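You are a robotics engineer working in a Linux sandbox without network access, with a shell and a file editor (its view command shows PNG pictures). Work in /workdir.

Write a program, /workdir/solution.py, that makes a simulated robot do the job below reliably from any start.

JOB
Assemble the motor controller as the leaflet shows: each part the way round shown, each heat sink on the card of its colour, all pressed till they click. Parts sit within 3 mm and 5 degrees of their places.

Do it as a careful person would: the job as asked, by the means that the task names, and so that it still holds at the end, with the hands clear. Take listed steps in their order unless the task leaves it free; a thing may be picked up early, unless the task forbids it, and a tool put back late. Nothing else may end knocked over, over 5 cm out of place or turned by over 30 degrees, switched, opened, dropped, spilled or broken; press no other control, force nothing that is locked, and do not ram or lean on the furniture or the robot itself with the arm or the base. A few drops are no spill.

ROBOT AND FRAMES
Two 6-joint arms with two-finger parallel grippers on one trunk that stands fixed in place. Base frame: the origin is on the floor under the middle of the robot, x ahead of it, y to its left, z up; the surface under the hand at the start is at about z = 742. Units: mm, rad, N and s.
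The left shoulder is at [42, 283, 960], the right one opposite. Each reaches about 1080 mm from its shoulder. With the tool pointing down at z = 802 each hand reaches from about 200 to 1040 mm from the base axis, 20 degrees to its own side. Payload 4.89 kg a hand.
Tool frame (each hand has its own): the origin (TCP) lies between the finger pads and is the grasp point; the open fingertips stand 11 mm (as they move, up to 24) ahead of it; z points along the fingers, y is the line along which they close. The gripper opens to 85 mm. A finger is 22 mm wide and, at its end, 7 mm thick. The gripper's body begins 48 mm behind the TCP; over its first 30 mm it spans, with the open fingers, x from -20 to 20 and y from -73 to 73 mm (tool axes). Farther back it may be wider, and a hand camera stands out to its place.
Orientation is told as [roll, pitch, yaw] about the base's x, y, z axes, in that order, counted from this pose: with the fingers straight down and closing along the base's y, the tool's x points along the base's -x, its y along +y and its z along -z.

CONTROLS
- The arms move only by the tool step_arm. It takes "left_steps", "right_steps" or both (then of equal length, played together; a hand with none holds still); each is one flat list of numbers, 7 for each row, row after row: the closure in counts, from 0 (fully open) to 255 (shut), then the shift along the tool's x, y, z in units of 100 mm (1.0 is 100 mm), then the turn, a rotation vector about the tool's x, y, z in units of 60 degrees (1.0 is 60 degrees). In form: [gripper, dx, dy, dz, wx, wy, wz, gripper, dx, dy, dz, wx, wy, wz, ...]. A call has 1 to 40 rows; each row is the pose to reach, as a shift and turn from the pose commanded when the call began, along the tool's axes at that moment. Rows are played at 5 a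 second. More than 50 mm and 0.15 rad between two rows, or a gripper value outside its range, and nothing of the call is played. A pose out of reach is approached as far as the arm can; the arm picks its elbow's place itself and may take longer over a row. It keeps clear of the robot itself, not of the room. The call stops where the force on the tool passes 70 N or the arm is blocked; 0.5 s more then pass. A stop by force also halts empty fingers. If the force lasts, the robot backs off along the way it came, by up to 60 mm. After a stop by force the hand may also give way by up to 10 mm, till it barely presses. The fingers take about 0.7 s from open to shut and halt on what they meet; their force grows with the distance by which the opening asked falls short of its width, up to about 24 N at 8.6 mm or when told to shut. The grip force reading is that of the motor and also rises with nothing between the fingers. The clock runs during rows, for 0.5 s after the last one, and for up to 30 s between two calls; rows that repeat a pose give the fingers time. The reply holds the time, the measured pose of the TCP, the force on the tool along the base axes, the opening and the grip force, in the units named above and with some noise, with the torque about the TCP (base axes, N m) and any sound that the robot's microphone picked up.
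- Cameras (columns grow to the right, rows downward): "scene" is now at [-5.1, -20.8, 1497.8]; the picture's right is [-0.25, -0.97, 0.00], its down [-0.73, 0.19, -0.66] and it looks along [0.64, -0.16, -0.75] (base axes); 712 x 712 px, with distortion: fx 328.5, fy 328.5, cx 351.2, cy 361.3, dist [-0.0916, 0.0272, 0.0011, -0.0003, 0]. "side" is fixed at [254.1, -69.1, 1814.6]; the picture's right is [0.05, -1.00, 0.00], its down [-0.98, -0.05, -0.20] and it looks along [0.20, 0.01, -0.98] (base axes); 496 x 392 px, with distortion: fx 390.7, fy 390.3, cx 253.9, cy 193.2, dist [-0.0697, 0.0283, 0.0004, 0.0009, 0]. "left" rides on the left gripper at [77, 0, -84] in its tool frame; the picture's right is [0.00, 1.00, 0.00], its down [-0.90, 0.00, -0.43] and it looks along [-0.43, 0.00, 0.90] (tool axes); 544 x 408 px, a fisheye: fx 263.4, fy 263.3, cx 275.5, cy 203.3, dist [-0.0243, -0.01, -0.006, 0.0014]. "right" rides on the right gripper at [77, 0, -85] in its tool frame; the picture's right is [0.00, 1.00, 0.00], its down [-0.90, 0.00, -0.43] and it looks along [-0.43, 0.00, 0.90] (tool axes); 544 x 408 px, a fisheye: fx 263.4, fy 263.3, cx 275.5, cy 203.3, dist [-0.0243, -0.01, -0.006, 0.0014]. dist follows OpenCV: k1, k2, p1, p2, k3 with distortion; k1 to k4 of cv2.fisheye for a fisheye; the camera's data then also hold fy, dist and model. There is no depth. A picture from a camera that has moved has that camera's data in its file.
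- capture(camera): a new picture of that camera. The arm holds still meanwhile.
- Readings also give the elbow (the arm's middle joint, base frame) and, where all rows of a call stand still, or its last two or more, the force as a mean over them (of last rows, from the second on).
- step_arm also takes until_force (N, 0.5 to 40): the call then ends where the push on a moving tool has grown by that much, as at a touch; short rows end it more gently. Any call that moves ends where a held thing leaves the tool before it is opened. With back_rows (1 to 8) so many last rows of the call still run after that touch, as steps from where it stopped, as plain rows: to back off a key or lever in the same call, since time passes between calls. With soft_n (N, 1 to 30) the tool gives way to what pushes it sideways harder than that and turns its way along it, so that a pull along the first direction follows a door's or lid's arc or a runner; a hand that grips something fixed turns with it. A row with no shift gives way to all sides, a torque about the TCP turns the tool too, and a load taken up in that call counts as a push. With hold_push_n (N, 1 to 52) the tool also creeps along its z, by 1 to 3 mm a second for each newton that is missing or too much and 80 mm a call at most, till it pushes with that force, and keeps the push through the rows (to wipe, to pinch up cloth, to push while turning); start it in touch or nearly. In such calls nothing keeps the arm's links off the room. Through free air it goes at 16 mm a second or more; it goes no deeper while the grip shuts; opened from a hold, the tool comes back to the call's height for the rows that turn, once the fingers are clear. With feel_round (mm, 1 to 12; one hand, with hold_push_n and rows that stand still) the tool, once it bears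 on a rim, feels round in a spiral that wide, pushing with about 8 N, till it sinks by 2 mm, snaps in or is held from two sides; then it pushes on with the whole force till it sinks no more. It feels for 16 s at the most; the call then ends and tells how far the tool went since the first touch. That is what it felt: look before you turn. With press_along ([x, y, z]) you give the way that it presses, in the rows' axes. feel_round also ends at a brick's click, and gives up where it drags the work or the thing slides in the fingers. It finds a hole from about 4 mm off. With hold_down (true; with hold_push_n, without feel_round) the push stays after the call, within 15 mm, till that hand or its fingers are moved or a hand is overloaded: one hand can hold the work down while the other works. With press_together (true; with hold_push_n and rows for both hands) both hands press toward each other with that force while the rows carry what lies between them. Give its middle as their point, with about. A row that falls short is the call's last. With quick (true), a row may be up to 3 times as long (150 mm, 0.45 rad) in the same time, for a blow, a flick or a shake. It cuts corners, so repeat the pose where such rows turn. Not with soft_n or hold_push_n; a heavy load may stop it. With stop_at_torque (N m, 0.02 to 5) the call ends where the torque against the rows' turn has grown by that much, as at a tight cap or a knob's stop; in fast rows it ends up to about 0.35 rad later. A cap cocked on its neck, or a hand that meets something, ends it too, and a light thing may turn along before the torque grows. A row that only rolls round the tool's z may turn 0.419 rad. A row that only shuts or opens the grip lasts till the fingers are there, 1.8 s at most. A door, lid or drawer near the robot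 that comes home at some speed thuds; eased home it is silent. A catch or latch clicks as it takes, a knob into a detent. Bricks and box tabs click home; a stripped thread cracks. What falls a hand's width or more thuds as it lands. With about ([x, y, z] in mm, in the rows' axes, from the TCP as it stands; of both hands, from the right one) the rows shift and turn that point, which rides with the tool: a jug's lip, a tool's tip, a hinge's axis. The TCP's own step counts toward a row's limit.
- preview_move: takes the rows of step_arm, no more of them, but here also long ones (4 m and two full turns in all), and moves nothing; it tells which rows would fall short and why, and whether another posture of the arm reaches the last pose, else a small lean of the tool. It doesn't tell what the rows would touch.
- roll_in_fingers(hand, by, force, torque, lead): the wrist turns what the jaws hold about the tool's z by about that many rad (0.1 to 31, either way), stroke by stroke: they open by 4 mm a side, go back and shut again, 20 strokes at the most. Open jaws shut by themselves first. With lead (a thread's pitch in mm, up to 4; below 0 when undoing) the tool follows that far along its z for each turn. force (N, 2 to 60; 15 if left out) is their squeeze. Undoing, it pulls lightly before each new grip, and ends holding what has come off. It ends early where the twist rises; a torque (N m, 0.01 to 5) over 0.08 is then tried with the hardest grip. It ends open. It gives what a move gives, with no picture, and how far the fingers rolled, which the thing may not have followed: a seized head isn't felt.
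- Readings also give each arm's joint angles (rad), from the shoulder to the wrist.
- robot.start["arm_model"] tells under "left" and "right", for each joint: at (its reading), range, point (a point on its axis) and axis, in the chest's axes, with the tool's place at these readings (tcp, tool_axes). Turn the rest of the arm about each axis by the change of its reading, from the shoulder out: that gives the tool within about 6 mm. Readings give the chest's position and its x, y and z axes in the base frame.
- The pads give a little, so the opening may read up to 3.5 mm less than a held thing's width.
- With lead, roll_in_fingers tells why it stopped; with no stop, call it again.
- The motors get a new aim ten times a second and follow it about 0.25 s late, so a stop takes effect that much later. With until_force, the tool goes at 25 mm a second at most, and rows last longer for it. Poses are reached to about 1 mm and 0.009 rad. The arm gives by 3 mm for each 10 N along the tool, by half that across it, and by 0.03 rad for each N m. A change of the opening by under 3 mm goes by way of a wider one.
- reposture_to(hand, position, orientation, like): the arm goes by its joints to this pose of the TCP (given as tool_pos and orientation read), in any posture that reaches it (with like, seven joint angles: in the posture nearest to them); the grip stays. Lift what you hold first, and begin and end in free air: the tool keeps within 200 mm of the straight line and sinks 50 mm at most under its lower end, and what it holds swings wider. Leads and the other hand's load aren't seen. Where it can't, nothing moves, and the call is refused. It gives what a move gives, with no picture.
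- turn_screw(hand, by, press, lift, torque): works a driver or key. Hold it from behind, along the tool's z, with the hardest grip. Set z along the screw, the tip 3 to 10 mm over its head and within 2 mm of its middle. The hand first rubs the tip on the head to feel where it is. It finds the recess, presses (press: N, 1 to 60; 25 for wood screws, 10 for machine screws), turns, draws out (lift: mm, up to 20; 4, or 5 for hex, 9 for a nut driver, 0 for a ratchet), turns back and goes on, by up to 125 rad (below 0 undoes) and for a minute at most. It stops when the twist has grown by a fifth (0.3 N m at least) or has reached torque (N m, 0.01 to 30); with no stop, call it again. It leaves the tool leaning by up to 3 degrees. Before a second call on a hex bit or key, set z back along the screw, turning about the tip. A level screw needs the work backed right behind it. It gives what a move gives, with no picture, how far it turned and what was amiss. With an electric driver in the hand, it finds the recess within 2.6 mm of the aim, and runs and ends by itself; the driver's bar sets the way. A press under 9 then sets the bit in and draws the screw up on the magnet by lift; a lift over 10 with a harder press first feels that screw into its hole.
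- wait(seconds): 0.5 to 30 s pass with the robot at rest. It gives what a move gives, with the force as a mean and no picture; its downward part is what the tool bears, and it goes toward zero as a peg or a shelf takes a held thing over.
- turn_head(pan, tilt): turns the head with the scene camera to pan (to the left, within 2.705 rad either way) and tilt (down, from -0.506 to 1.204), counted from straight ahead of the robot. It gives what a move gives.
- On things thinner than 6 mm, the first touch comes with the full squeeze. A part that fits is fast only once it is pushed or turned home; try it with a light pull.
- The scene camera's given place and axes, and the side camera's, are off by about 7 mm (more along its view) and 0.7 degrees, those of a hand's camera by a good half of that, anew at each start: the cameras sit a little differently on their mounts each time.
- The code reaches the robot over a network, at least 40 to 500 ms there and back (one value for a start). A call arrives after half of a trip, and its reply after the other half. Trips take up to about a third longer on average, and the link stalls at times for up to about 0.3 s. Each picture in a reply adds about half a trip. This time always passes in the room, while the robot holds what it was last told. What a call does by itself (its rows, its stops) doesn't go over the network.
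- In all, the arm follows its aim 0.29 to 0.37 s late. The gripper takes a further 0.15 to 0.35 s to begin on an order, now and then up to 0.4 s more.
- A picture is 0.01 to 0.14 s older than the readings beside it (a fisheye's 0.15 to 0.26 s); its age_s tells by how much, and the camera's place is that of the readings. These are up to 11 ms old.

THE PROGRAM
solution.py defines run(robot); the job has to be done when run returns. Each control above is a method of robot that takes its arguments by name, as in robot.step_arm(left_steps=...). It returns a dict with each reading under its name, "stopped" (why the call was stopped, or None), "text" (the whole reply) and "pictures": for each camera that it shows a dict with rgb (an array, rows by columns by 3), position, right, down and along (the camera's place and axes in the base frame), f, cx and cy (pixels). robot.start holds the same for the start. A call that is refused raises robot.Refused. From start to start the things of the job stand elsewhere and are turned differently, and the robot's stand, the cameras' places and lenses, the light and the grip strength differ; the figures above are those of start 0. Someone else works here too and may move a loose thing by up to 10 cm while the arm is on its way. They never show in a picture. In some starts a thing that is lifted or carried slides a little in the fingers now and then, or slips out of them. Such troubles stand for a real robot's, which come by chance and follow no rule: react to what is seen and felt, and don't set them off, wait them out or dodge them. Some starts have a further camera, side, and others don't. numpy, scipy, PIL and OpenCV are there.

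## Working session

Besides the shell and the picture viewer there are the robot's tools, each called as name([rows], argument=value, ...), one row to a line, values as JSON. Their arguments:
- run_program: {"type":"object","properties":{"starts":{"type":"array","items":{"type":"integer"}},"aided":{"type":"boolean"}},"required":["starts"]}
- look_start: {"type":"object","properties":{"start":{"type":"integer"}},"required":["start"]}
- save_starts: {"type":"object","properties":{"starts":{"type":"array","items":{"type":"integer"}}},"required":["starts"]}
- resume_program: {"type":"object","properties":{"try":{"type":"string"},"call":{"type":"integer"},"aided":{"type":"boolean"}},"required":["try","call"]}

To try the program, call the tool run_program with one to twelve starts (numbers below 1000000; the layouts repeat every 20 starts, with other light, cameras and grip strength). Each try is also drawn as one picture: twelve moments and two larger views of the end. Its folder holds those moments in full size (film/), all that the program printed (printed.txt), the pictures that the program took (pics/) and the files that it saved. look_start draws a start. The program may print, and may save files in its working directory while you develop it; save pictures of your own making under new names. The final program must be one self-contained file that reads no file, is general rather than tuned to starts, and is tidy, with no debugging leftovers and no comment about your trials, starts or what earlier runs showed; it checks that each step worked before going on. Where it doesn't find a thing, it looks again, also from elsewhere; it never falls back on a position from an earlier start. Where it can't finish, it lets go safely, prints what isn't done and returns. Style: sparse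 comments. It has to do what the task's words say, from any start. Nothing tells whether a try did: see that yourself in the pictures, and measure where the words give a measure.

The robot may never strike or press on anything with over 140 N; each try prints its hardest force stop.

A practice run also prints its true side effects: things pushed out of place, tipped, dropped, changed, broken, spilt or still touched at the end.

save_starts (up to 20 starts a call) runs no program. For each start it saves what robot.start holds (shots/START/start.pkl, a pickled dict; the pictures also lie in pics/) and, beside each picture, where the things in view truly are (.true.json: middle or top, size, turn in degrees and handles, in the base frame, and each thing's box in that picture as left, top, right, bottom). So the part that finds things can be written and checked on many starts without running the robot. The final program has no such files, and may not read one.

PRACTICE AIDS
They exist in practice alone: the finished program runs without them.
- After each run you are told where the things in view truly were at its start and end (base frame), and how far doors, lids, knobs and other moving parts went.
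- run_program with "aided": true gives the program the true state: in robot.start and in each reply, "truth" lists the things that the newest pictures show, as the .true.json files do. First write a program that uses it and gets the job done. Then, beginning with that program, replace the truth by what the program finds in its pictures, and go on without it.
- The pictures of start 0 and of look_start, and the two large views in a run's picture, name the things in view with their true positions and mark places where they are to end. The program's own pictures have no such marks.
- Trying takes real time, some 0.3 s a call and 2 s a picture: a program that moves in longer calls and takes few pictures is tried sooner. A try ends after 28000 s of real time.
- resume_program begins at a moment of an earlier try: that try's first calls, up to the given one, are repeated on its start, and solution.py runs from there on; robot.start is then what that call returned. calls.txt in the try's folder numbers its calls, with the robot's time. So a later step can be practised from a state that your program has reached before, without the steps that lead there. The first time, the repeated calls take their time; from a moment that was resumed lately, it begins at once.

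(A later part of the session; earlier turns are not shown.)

```bash
cd /workdir && wc -l src/*.py devlog.py && cat src/g_job.py
```

```text
   284 src/a_geom.py
   195 src/b_models.py
   248 src/c_see.py
   151 src/d_arm.py
   153 src/e_bench.py
   104 src/e_stray.py
   198 src/f_plan.py
   486 src/g_job.py
    74 devlog.py
  1893 total


SURVEY_STANCES = [(yaw, pitch, 150) for yaw in range(0, 360, 45) for pitch in (5, 30)]
NEAR_STANCES = [(yaw, pitch, 105) for yaw in range(0, 360, 45) for pitch in (0, 25)]
CALIBRATION_STANCES = [(0, 38, 115), (90, 25, 140), (70, -10, 105), (0, 0, 100), (-60, 40, 95), (-90, 5, 140)]
CARRY_HEIGHT = 64.0


class Lookout:
    """Moves the hands about the table and keeps track of what lies where."""

    def __init__(self, robot):
        self.robot, self.sounds, self.bench = robot, [], None
        self.right, self.left = self.arms = [Arm(robot, side, self.sounds) for side in ("right", "left")]
        self.right.keep_clear_of(self.left)
        self.left.keep_clear_of(self.right)
        self.eyes, self.doubts = [], []

    def travel(self, arm, room, goal, load=np.zeros((0, 3)), opening=None):
        """Go up, across and down to a tool pose, clear of all that is known."""
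        width = arm.width if opening is None else opening
        points = np.vstack([gripper_points(width, 0)[0], load])

        def above(pose, extra):
            return raised(pose, max(room.table + CARRY_HEIGHT + extra - apply(pose, points)[:, 2].min(), 0))

        def tightest(stops):
            poses = [pose for a, b in zip(stops, stops[1:]) for pose in arm.path(a, b, 12)]
            return room.clearance(arm, np.array(stops[:1] + poses), width, 0, load).min()

        routes = []
        for extra in (0, 50, 130):
            start, end = above(arm.aim, extra), above(goal, extra)
            hub = shift(*(0.25 * (start[:3, 3] + end[:3, 3]) + (220, 0.2 * arm.base[1], 0.5 * end[2, 3] + 20)))
            turned = [hub @ frame(pose[:3, :3]) for pose in (start, end)]
            routes += [[start, end], [start, hub @ tool((0, 0, 0), heading(start @ frame(TOOL_DOWN))), end], [start, *turned, end]]
        limit = min(4, *(tightest([stop]) - 1 for stop in (above(arm.aim, 0), above(goal, 0))))
        route = next((stops for stops in routes if tightest(stops) >= limit), None) or max(routes, key=tightest)
        if tightest(route) < limit - 6:
            raise Trouble("no clear way")
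        if route[0][2, 3] > arm.aim[2, 3] + 1:
            arm.go(route[0], settle=1)
        arm.go(*route[1:], opening=opening)
        if route[-1][2, 3] > goal[2, 3] + 0.5:
            arm.go(goal)

    def visit(self, arm, room, view, opening=30):
        """Take a picture from a tool pose, or from as near to it as the arm gets."""
        try:
            self.travel(arm, room, view, opening=opening)
        except Trouble:
            self.eyes.append((view @ arm.mount)[:3, 3])
        picture = arm.picture()
        self.eyes.append(picture.eye)
        return picture

    def park(self, arm):
        if not arm.parked:
            try:
                self.travel(arm, Room(self.bench), PARKING[arm.side])
            except Trouble:
                arm.move(raised(arm.aim, max(self.bench.table + 200 - arm.aim[2, 3], 0)))
                arm.reposture(PARKING[arm.side])
        arm.parked = True

    def use(self, arm):
        """Make way for an arm, and see to it that its camera's place is known."""
        self.park(self.left if arm is self.right else self.right)
        arm.parked = False
        if not arm.calibrated:
            self.calibrate(arm)

    def best_view(self, arm, room, interest, stances):
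        """The reachable view that shows most of what is of interest, and how much that is."""
        interest = cv2.resize(np.float32(interest), None, fx=0.1, fy=0.1, interpolation=cv2.INTER_AREA)
        places = self.bench.cells[5::10, 5::10] + room.table * UP
        nearby = level_grid((-400, -400), (401, 401), 0, 20.0)
        best = 0, None
        for yaw, pitch, height in stances:
            view = tool((0, 0, height), yaw, pitch)
            picture = arm.view(arm.first_view[0], view, 30)
            shown = cv2.erode(np.uint8(Bench.shows_well(picture, nearby)), np.ones((3, 3), np.uint8))
            shown = shown * np.exp(1 - np.linalg.norm(nearby - picture.eye, axis=2) / 300)
            gain = cv2.filter2D(interest, -1, np.float32(shown), borderType=cv2.BORDER_CONSTANT)
            gain *= (1 + 0.1 * view[:3, 0] @ arm.aim[:3, 0]) / (1 + np.linalg.norm(places - arm.aim[:3, 3], axis=2) / 3000)
            for eye in self.eyes:
                gain *= 1 - 0.6 * np.exp(-((places + picture.eye - eye) ** 2).sum(2) / 70 ** 2)
            better = gain > best[0] + 0.01
            poses = np.tile(view, (better.sum(), 1, 1))
            poses[:, :3, 3] += places[better]
            gain = gain[better] * (room.clearance(arm, poses, 30) > 8)
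            if gain.max(initial=0) > best[0]:
                best = gain.max(), poses[gain.argmax()]
        return best

    def overviews(self):
        for arm in self.arms:
            yield arm.picture()
        for pan in (-0.3, 0.1, -0.7):
            self.robot.turn_head(pan=pan, tilt=0.85)
            picture = Picture(self.robot.capture(camera="scene")["pictures"]["scene"])
            yield balance(picture, table_hue(picture))

    def find_board(self):
        boards = (spot_board(picture, TABLE_Z) for picture in self.overviews())
        board = next((board for board in boards if board is not None), None)
        if board is None:
            raise Trouble("the board is not in sight")
        self.bench = Bench(board)
        for arm in self.arms:
            self.bench.mark_bare(balance(arm.view(*arm.first_view), arm.hue))
        self.use(self.right)

    def calibrate(self, arm):
        """Look at the board from all sides, to find where exactly it and the arm's camera are."""
        bench, pictures, room = self.bench, [], Room(self.bench)
        for yaw, pitch, height in CALIBRATION_STANCES:
            stances = [(yaw + turn, pitch, height) for turn in (0, -20, 20)]
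            gain, view = self.best_view(arm, room, bench.on_plate(bench.cells, -9), stances)
            if gain > 15:
                pictures.append(self.visit(arm, room, view))
        if len(pictures) < 3:
            raise Trouble(f"the {arm.side} hand cannot see enough of the board")
        known = any(other.calibrated for other in self.arms)
        sigma = (0.2, 0.2, 0.2, 1e-3, 1e-3, 1e-3) if known else (10, 10, 2, 1e-3, 1e-3, 0.05)
        board, mount, quality = calibrate(pictures, bench.board, arm.mount, sigma)
        if quality < 0.5:
            raise Trouble("the pictures of the board do not agree")
        arm.mount, arm.calibrated = mount, True
        if not known:
            self.bench = Bench(board)
            self.bench.mark_bare(balance(arm.view(*arm.first_view), arm.hue))
        for picture in pictures:
            self.bench.take_in(picture)

    def explore(self, arm, interest, stances, least, focus=None):
        """Take one more look at what is of interest; gives the picture, or None if no view is worth it."""
        room = Room(self.bench)
        gain, view = self.best_view(arm, room, interest, stances)
        if gain < least:
            return None
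        self.use(arm)
        picture = self.visit(arm, room, view)
        self.bench.take_in(picture, focus)
        return picture

    def look_about(self, arm, place):
        self.bench.searched &= ~self.bench.around(place, 150)
        self.explore(arm, self.bench.around(place, 70), NEAR_STANCES, 0.1, place)

    def candidates(self, kind):
        def trust(part):
            doubts = sum(np.linalg.norm(part.middle - place) < 15 for place in self.doubts)
            return part.fit - max(np.linalg.norm(part.middle - self.bench.board[:3, 3]) - 420, 0) / 600 - 0.12 * doubts

        return sorted((part for part in self.bench.loose if part.kind is kind and trust(part) > 0.5), key=trust, reverse=True)

    def search(self, wanted):
        """Look over the table until so many parts of each kind are in sight or no new view is left."""
        bench = self.bench
        area = bench.around(bench.board[:3, 3], 480) & (cv2.dilate(np.uint8(bench.bare), np.ones((101, 101), np.uint8)) > 0)
        for arm in self.arms:
            for _ in range(14):
                if all(sum(part.fit > 0.6 for part in self.candidates(kind)) >= count for kind, count in wanted.items()):
                    return
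                if not self.explore(arm, area & ~bench.searched, SURVEY_STANCES, 10):
                    break

    def suspects(self, kind, area, looks):
        """Look over an area for anything of a kind's size and colours; gives the likeliest places."""
        bench = self.bench
        cells = bench.cells[::2, ::2][area[::2, ::2]]
        points = np.concatenate([cells + (bench.table + height) * UP for height in (5, 15, 28, 40)])
        heat, views, shown = np.zeros(len(points)), np.full(len(points), 0.5), np.zeros(area.shape)
        for _ in range(looks):
            picture = self.explore(self.right, area * 0.25 ** shown, SURVEY_STANCES, 5)
            if not picture:
                break
            seen = bench.shows_well(picture, points, False)
            below = np.append(picture.eye[:2], bench.table + 20)
            heat[seen] += Evidence(picture, bench, kind, below, 280, 1.2).heat(points[seen])
            views += seen
            shown += bench.shows_well(picture, bench.cells + bench.table * UP)
        heat, places = heat / views, []
        while heat.max() > 0.15 and len(places) < 3:
            places.append(points[heat.argmax()])
            heat[np.linalg.norm(points - places[-1], axis=1) < 35] = 0
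        return places

    def examine(self, kind, place):
        """Look at a place from above and from three sides; gives the part that lies there, or None."""
        bench, room, views = self.bench, Room(self.bench), []
        poses = np.array([tool(place, yaw, pitch) @ shift(0, 0, -85) for yaw in range(0, 360, 20) for pitch in (-12, 5, 25)])
        arm = max(self.arms, key=lambda arm: min((room.clearance(arm, poses, 70) > 5).sum(), 12))
        poses = poses[room.clearance(arm, poses, 70) > 5]
        if len(poses) < 4:
            return None
        self.use(arm)
        eyes = (poses @ arm.mount)[:, :3, 3]
        novelty = eyes[:, 2] + 20 * poses[:, :3, 0] @ arm.aim[:3, 0]
        for _ in range(4):
            picture = self.visit(arm, room, poses[novelty.argmax()], 70)
            bench.mark_bare(picture)
            views.append(Evidence(picture, bench, kind, place, 60, 0.8))
            novelty = np.minimum(novelty, np.linalg.norm(eyes - eyes[novelty.argmax()], axis=1))
        points = np.concatenate([level_grid(place - 24, place + 24, bench.table + height, 2.0) for height in range(3, 55, 3)])
        points = points.reshape(-1, 3)
        part = Stray(views, points[np.prod([0.1 + view.heat(points) for view in views], 0).argmax()])
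        return part if part.fit > 0.25 else None


class Job(Lookout):
    """Takes the parts one by one and fits them."""

    def __init__(self, robot):
        super().__init__(robot)
        self.effort = 0

    def hunt(self, kind, area, looks):
        """Look for a part that lies anyhow, and move it to an open place on the table."""
        bench, known = self.bench, len(self.candidates(kind))
        places = self.suspects(kind, area, looks)
        if len(self.candidates(kind)) > known:
            return
        others = [part for part in bench.loose if part.kind is not kind and (part.fit > 0.8 or part.certain)]
        bench.loose = others + self.candidates(kind)
        for part in filter(None, (self.examine(kind, place) for place in places)):
            planner = Planner(bench, part, self.arms)
            if plan := planner.clear_away():
                self.use(plan.arm)
                bench.upset.add(kind)
                return self.carry_out(part, plan, planner.room)

    def locate(self, kind):
        """The parts of a kind that are in sight; while one is missing, the search gets ever wider."""
        bench = self.bench
        wanted = bench.needs(kind) if kind in bench.upset else 1
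        self.search({kind: wanted})
        while len(self.candidates(kind)) < wanted and self.effort < 4:
            self.effort += 1
            if self.effort in (1, 3):
                self.hunt(kind, bench.on_plate(bench.cells, 25), 3)
            elif self.effort == 2:
                bench.upset.add(kind)
                bench.searched[:], self.doubts = False, []
            else:
                table = cv2.morphologyEx(np.uint8(bench.bare), cv2.MORPH_CLOSE, np.ones((35, 35), np.uint8)) > 0
                self.hunt(kind, table & bench.around(bench.board[:3, 3], 400), 10)
            self.search({kind: wanted})
        if not self.candidates(kind):
            raise Trouble(f"no {kind.name} is in sight")
        return self.candidates(kind)

    def plan_for(self, part, foot, reluctance):
        planner = Planner(self.bench, part, self.arms)
        return planner.choose(foot, reluctance), planner.room

    def approach(self, kind, foot, reluctance):
        """Find a part and a grip on it, and hover over it with a close look taken; gives the part, plan and room."""
        bench = self.bench
        for part in self.locate(kind):
            plan, room = self.plan_for(part, foot, reluctance)
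            if plan:
                break
        else:
            part = self.candidates(kind)[0]
            unknown = bench.around(part.middle, 170) & ~bench.bare | bench.around(part.middle, 40)
            any(self.explore(arm, unknown, NEAR_STANCES + SURVEY_STANCES, 0.5, part.middle) for arm in self.arms)
            self.doubts.append(part.middle)
            raise Trouble(f"no room to grip the {kind.name}")
        for _ in range(4):
            arm = plan.arm
            self.use(arm)
            views = [view for view in plan.looks if room.clearance(arm, view[None], plan.width, 8)[0] > 2
                     and all(np.linalg.norm((view @ arm.mount)[:3, 3] - eye) > 12 for eye in self.eyes)]
            if views:
                bench.take_in(self.visit(arm, room, views[0], max(plan.width + 16, 45)), part.middle)
            else:
                self.look_about(arm, part.middle)
            near = [other for other in self.candidates(kind) if np.linalg.norm(other.middle - part.middle) < 120]
            if not any(other.certain for other in near):
                self.doubts.append(part.middle)
            if not near:
                raise Trouble(f"the {kind.name} is not where it was seen")
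            part = min(near, key=lambda other: np.linalg.norm(other.middle - part.middle))
            plan, room = self.plan_for(part, foot, reluctance)
            if not plan:
                raise Trouble(f"no room to grip the {kind.name}")
            if plan.arm is arm and part.certain and np.array_equal(part.eye, self.eyes[-1]):
                return part, plan, room
        raise Trouble(f"no clear look at the {kind.name}")

    def pick(self, part, plan, room):
        """Grip the part; gives its pose in the tool frame."""
        arm, kind, rough = plan.arm, part.kind, plan.grips.rough
        spare = room.clearance(arm, plan.pick[None], plan.width, PLAY)[0]
        self.bench.failed_picks.append(plan.pick)
        self.travel(arm, room, raised(plan.pick, 36), opening=plan.width + 2 * (PLAY + min(spare - 1, 4.5)))
        arm.reach(raised(plan.pick, 36))
        self.effort, self.eyes = 0, []
        flat = apply(part.pose, kind.shape.corners)[:, 2].max() < self.bench.table + 8 and not plan.direct
        for _ in range(2):
            arm.aim = arm.pose
            if not arm.move(raised(plan.pick, -1.2 * flat), until_force=5) or arm.pose[2, 3] < plan.pick[2, 3] + 1:
                break
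        if arm.pose[2, 3] > plan.pick[2, 3] + (5 if rough else 1.5 if arm.stopped else 2.5):
            arm.move(raised(arm.aim, 45))
            raise Trouble(f"the hand was held up over the {kind.name}")
        arm.grip(0)
        self.bench.take_away(part)
        if not arm.holds or (abs(arm.width - plan.width + 1) > 2.5 and not rough):
            arm.grip(arm.width + 8)
            arm.move(raised(arm.aim, 50))
            self.look_about(arm, part.middle)
            raise Trouble(f"the fingers missed the {kind.name}")
        self.bench.failed_picks.pop()
        held = inv(arm.pose) @ part.pose @ inv(plan.grips.square)
        return held if rough else squared(kind, held)

    def carry(self, arm, room, kind, held, goal):
        """Bring the held part to a pose."""
        self.travel(arm, room, goal @ inv(held), apply(held, kind.shape.corners))
        if not arm.holds:
            raise Trouble(f"the {kind.name} slipped out")

    def set_down(self, arm, room, kind, held, goal):
        self.carry(arm, room, kind, held, raised(goal, 14))
        arm.move(raised(goal, -25) @ inv(held), until_force=2, step=2.5, settle=0)
        place = apply(arm.pose @ held, kind.shape.centre)
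        arm.grip(arm.width + 12)
        arm.move(raised(arm.aim, 55))
        self.look_about(arm, place)

    def rake(self, part, plan, room):
        """Draw the part over the table with the fingertips."""
        arm = plan.arm
        self.bench.failed_picks.append(plan.pick)
        self.travel(arm, room, raised(plan.pick, 36), opening=plan.width)
        arm.reach(raised(plan.pick, 36))
        self.effort, self.eyes = 0, []
        if arm.move(plan.pick, until_force=3) or arm.pose[2, 3] < plan.pick[2, 3] + 2:
            arm.move(plan.goal, until_force=6)
            self.bench.take_away(part)
        place = (part.middle + apply(arm.pose @ inv(plan.pick), part.middle)) / 2
        arm.move(raised(arm.aim, 55))
        self.look_about(arm, place)

    def check_grip(self, picture, kind, held):
        """The held part's pose in the tool frame as the picture shows it."""
        sigma = 1.5, 0.5, 0.8, 0.01, 0.04, 0.01
        pose, quality = refine([picture], kind.shape, picture.tool @ held, sigma, picture.tool)
        self.quality = quality
        return inv(picture.tool) @ pose

    def insert(self, arm, room, kind, held, foot, goal):
        """Put the held part into its seat and let go of it."""
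        bench = self.bench
        turn = min(kind.turns, key=lambda t: angle(inv(goal) @ bench.board @ spin("z", t)))
        place = shift(*foot) @ (frame(bench.board[:3, :3].T @ goal[:3, :3]) if kind.round else spin("z", turn))
        self.carry(arm, room, kind, held, raised(bench.board @ place, kind.depth + 10))
        for _ in range(3):
            picture = arm.picture()
            held = self.check_grip(picture, kind, held)
            picture.blinds.append((kind.shape, arm.pose @ held))
            sigma = 1.5, 1.5, 0.3, 0.002, 0.002, 0.004
            board, self.board_quality = refine([picture], bench.assembly(foot, 75), bench.board, sigma, reaches=(3, 2, 1.5))
            seated = board @ place @ inv(held)
            arm.reach(raised(seated, kind.depth + 3))
            arm.aim = arm.pose
            arm.move(raised(seated, -2), until_force=4, step=3, settle=0)
            for force in (14, 20):
                on_rim = arm.pose[2, 3] > seated[2, 3] + kind.depth - 2.5 and not self.clicked
                feel = {"feel_round": 1.5 if kind.name == "processor" else 3} if on_rim else {}
                arm.play([arm.aim] * (3 if feel else 6), hold_push_n=force, press_along=list(map(float, -arm.aim[2, :3])), **feel)
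                if self.clicked:
                    break
            if self.clicked or arm.pose[2, 3] < seated[2, 3] + 0.4 * kind.depth:
                arm.grip(arm.width + 2 * PLAY + 0.2)
                arm.move(raised(arm.aim, 30), settle=1)
                return
            arm.go(raised(seated, kind.depth + 10))
        raise Trouble(f"the {kind.name} does not go in")

    @property
    def clicked(self):
        text = " ".join(self.sounds)
        return text.rfind("snap") > text.rfind("pop")

    def press_home(self, arm, kind, foot):
        """Press on a part in its seat with the shut fingertips until it clicks."""
        room, top = Room(self.bench), self.bench.board @ shift(*foot) @ shift(0, 0, kind.top)
        poses = np.array([top @ tool((0, 0, fingertip(0)), yaw) for yaw in (0, 180)])
        pose = poses[(np.minimum(room.clearance(arm, poses, 0), 3) + poses[:, :3, 0] @ arm.aim[:3, 0]).argmax()]
        self.travel(arm, room, raised(pose, 14), opening=0)
        arm.move(raised(pose, -3), until_force=6, step=3, settle=0)
        for force in (20, 35):
            arm.play([arm.aim] * 6, hold_push_n=force)
            if self.clicked:
                break
        latched_again = "snap" in " ".join(self.sounds) and abs(arm.pose[2, 3] - pose[2, 3]) < 1.9
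        arm.move(raised(arm.aim, 30), settle=1)
        if not self.clicked and not latched_again:
            raise Trouble(f"the {kind.name} does not click")

    def carry_out(self, part, plan, room, foot=None):
        """Click the part into its seat, or move it on the table, as the plan has it."""
        if isinstance(plan, Rake):
            return self.rake(part, plan, room)
        arm, kind, held = plan.arm, part.kind, self.pick(part, plan, room)
        self.sounds.clear()
        try:
            if not plan.direct:
                return self.set_down(arm, room, kind, held, plan.goal)
            self.insert(arm, room, kind, held, foot, plan.goal)
            if not self.clicked:
                self.press_home(arm, kind, foot)
        except Trouble:
            self.bench.upset.add(kind)
            if arm.holds:
                spot = next(Planner(self.bench, part, [arm]).clear_spots(1))
                self.set_down(arm, room, kind, held, shift(*(spot[:2, 3] - part.middle[:2])) @ part.pose)
            else:
                self.look_about(arm, arm.pose[:3, 3])
            raise

    def fit(self, kind, foot):
        self.effort, self.eyes, self.doubts, moves = 0, [], [], 0
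        trouble = Trouble(f"the {kind.name} cannot be gripped the right way round")
        for tries in range(1, 15):
            try:
                part, plan, room = self.approach(kind, foot, 0.4 * (1 + moves))
                self.carry_out(part, plan, room, foot)
                if plan.direct:
                    return self.bench.fitted.append((kind, foot))
                moves += 1
            except Trouble as why:
                trouble = why
                self.let_go()
                if tries % 4 == 0:
                    self.withdraw()
        raise trouble

    def let_go(self):
        """Lower whatever a hand still holds till it rests on something, and leave it there."""
        for arm in self.arms:
            if arm.holds:
                arm.move(raised(arm.aim, self.bench.table - arm.aim[2, 3]), until_force=3, step=4, settle=0)
                arm.grip(arm.width + 8)
                arm.move(raised(arm.aim, 60))

    def prepare(self):
        for tries_left in (2, 1, 0):
            try:
                if not self.right.calibrated:
                    self.find_board()
                return self.search({kind: self.bench.needs(kind) for kind in KINDS.values()})
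            except Trouble:
                if not tries_left and not self.right.calibrated:
                    raise

    def withdraw(self):
        for arm in self.arms if self.bench else ():
            with contextlib.suppress(Trouble):
                self.let_go()
                self.park(arm)


def squared(kind, held):
    """Where a part comes to lie in the tool frame once the pads have shut on it."""
    middle = (kind.hold_low + kind.hold_high) / 2
    across = max((s * held[:3, axis] for axis in (0, 1) for s in (-1, 1)), key=lambda v: v[1])
    turn = np.eye(3) if kind.round else Rotation.align_vectors([(0, 1, 0)], [across])[0].as_matrix()
    return frame(turn @ held[:3, :3], apply(held, middle) * (1, 0, 1)) @ shift(*-middle)


def run(robot):
    job, to_do = Job(robot), list(STEPS)
    try:
        job.prepare()
        while to_do:
            name, foot = to_do[0]
            job.fit(KINDS[name], foot)
            del to_do[0]
    except Trouble as why:
        print(f"Stopped: {why}. Not fitted: {', '.join(name for name, _ in to_do)}.")
    job.withdraw()
```

```bash
cd /workdir && cat src/d_arm.py
```

```text
CAMERA_MOUNT = shift(77, 0, -85) @ spin("y", -25.5) @ spin("z", 90)
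PARKING = {"left": tool((400, 430, 1100)), "right": tool((400, -360, 1170))}
OPEN = 85.1


class Trouble(Exception):
    """A step did not go as planned; the caller looks again and tries anew."""


class Arm:
    """One arm: its readings, the pose last commanded, its kinematics and its camera."""

    def __init__(self, robot, side, sounds):
        self.robot, self.side, self.sounds = robot, side, sounds
        self.read(robot.start)
        self.aim, self.opening = self.pose, self.width
        self.mount, self.calibrated, self.parked, self.girth = CAMERA_MOUNT, False, False, 52
        self.first_view = robot.start["pictures"][side], self.pose, self.width
        self.hue = table_hue(self.view(*self.first_view))
        model = robot.start["arm_model"][side]
        joint, across = np.array(model["point"], float), np.array(model["axis"][1], float)
        self.base = joint[0] + robot.start["chest position"]
        self.offset = (joint - joint[0]) @ across
        flat = joint - self.offset[:, None] * across
        self.upper, self.fore = np.linalg.norm(flat[3] - flat[1]), np.linalg.norm(flat[4] - flat[3])
        self.link = abs((joint[6] - joint[5]) @ np.array(model["axis"][5], float))
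        self.hand = abs((np.array(model["tcp"]) - joint[5]) @ np.array(model["axis"][6], float))
        self.roll_limit, self.neighbour = np.degrees(model["range"][6][1]), np.zeros((1, 3))

    def read(self, reply):
        turn = Rotation.from_euler("xyz", reply[self.side + "_orientation"]).as_matrix()
        self.pose = frame(turn @ TOOL_DOWN, reply[self.side + "_tool_pos"])
        self.width = reply[self.side + "_width"]
        self.stopped = reply.get("stopped")
        self.sounds.append(str(reply.get("heard", "")))

    def posture(self, poses):
        """For tool poses: the room left to the arm's limits, its yaw free of wraps, and points along its links."""
        z, x = poses[:, :3, 2], poses[:, :3, 0]
        wrist = poses[:, :3, 3] - self.hand * z
        rel = wrist - self.base
        radius = np.hypot(rel[:, 0], rel[:, 1])
        pan = np.arctan2(rel[:, 1], rel[:, 0]) - np.arcsin(np.clip(self.offset[5] / radius, -1, 1))
        ahead = np.stack([np.cos(pan), np.sin(pan), 0 * pan], 1)
        across = np.cross(UP, ahead)
        link = unit(np.cross(z, across))
        inner = wrist - self.link * link
        outer = inner - (self.offset[5] - self.offset[4]) * across
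        far, high = ((outer - self.base) * ahead).sum(1), outer[:, 2] - self.base[2]
        span = np.hypot(far, high)
        bend = np.clip((self.upper ** 2 + span ** 2 - self.fore ** 2) / (2 * self.upper * span), -1, 1)
        rise = np.arctan2(high, far) + np.arccos(bend)
        elbow = self.base + self.upper * (np.cos(rise)[:, None] * ahead + np.sin(rise)[:, None] * UP)
        roll = np.degrees(np.arctan2((np.cross(x, link) * z).sum(1), -(x * link).sum(1)))
        off_trunk = np.maximum(inner[:, 0] - self.base[0] - 205, inner[:, 2] - self.base[2] + 95)
        room = np.min([self.upper + self.fore - 15 - span, span - 170, far - 60, off_trunk,
                       3 * (self.roll_limit - 5 - np.abs(roll)), 600 * (0.9 - np.abs((z * across).sum(1)))], 0)
        cap = outer - np.sign(self.offset[5]) * 20 * across
        links = [wrist + 100 * z, wrist + 50 * z, wrist, wrist - 20 * z, inner, inner - 20 * link, cap,
                 *(outer + t * (elbow - outer) for t in (0, 0.15, 0.3, 0.5, 0.75, 1))]
        apart = np.linalg.norm(np.stack([poses[:, :3, 3], *links[::2]], 1)[:, :, None] - self.neighbour, axis=3)
        return np.minimum(room, apart.min((1, 2)) - 175), np.degrees(pan) - roll, np.stack(links, 1)

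    def keep_clear_of(self, other):
        parked, shoulder = PARKING[other.side], other.base * (1, 0.76, 1) + (60, 0, 0)
        self.neighbour = np.vstack([parked[:3, 3], shoulder, other.posture(parked[None])[2][0, ::2]])

    def path(self, start, end, step=45.0):
        """Poses from start to end; the hand rolls the way that its last joint allows."""
        ends = []
        for pose, near in zip((start, end), self.posture(np.array([start, end]))[1]):
            lean = Rotation.align_vectors([pose[:3, 2]], [-UP])[0]
            yaw = heading(frame(lean.inv().as_matrix() @ pose[:3, :3] @ TOOL_DOWN))
            ends.append(np.concatenate([pose[:3, 3], lean.as_rotvec(), [np.radians(near + wrap(yaw - near))]]))
        change = ends[1] - ends[0]
        turn = np.hypot(np.linalg.norm(change[3:6]), change[6]) * (1.2 if np.abs(change[3:6]).max() > 0.1 else 1)
        n = int(max(np.linalg.norm(change[:3]) / step, turn / 0.143)) + 1
        rows = ends[0] + change * np.arange(1, n + 1)[:, None] / n
        return [twist(row) @ spin("z", np.degrees(row[6])) @ frame(TOOL_DOWN) for row in rows]

    def play(self, poses, opening=None, **options):
        """Play poses as rows, in as many calls as it takes; gives False if the arm was stopped."""
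        self.opening, self.parked = self.opening if opening is None else opening, False
        closure, rows = float(np.clip(3 * (OPEN - self.opening), 0, 255)), []
        for pose in poses[:40]:
            step = inv(self.aim) @ pose
            rows += [closure, *map(float, step[:3, 3] / 100), *map(float, rotvec(step) / np.radians(60))]
        try:
            self.read(self.robot.step_arm(**{self.side + "_steps": rows}, **options))
        except self.robot.Refused as why:
            raise Trouble(f"move refused: {why}")
        drifted = np.linalg.norm(self.pose[:3, 3] - pose[:3, 3]) > 4
        self.aim = self.pose if self.stopped or drifted or "hold_push_n" in options else pose
        if len(poses) > 40 and not self.stopped:
            return self.play(self.path(self.aim, poses[40]) + poses[41:], **options)
        return not self.stopped

    def move(self, *stops, opening=None, settle=2, step=45.0, **options):
        poses = [self.aim]
        for stop in stops:
            poses += self.path(poses[-1], stop, step)
        return self.play(poses[1:] + poses[-1:] * settle, opening, **options)

    def go(self, *stops, **options):
        """Move through free air; a blocked arm backs off and keeps a wider berth from then on."""
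        start = self.aim
        if not self.move(*stops, **options):
            trouble = Trouble(f"stopped on the way: {self.stopped}")
            if "blocked" in self.stopped:
                self.girth += 6
                self.move(*self.path(self.aim, start)[:2])
            raise trouble
        if np.linalg.norm(self.pose[:3, 3] - stops[-1][:3, 3]) > 10 or angle(inv(self.pose) @ stops[-1]) > 5:
            raise Trouble("the arm falls short")

    def reach(self, pose):
        """Go to a pose close by, and take out what the readings show to be left of the way."""
        for _ in range(3):
            self.aim = self.pose
            self.go(pose)
            if np.abs(self.pose[:3, 3] - pose[:3, 3]).max() < 0.55 and angle(inv(self.pose) @ pose) < 0.6:
                break

    def reposture(self, pose):
        """Go to a pose by the joints, in the posture that the arm had at the start."""
        turn = Rotation.from_matrix(pose[:3, :3] @ TOOL_DOWN).as_euler("xyz")
        try:
            self.read(self.robot.reposture_to(hand=self.side, position=pose[:3, 3].tolist(), orientation=turn.tolist(),
                                              like=list(self.robot.start[self.side + "_joint angles"])))
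        except self.robot.Refused as why:
            raise Trouble(f"move refused: {why}")
        self.aim = self.pose

    @property
    def holds(self):
        return self.opening == 0 and self.width > 1

    def grip(self, opening):
        self.play([self.aim] * 3, opening)

    def view(self, data, pose, width):
        picture = Picture(data, pose @ self.mount)
        picture.tool, picture.blinds = pose, [(gripper_shape(width), pose)]
        return picture

    def picture(self):
        reply = self.robot.capture(camera=self.side)
        self.sounds.append(str(reply.get("heard", "")))
        return balance(self.view(reply["pictures"][self.side], self.pose, self.width), self.hue)
```

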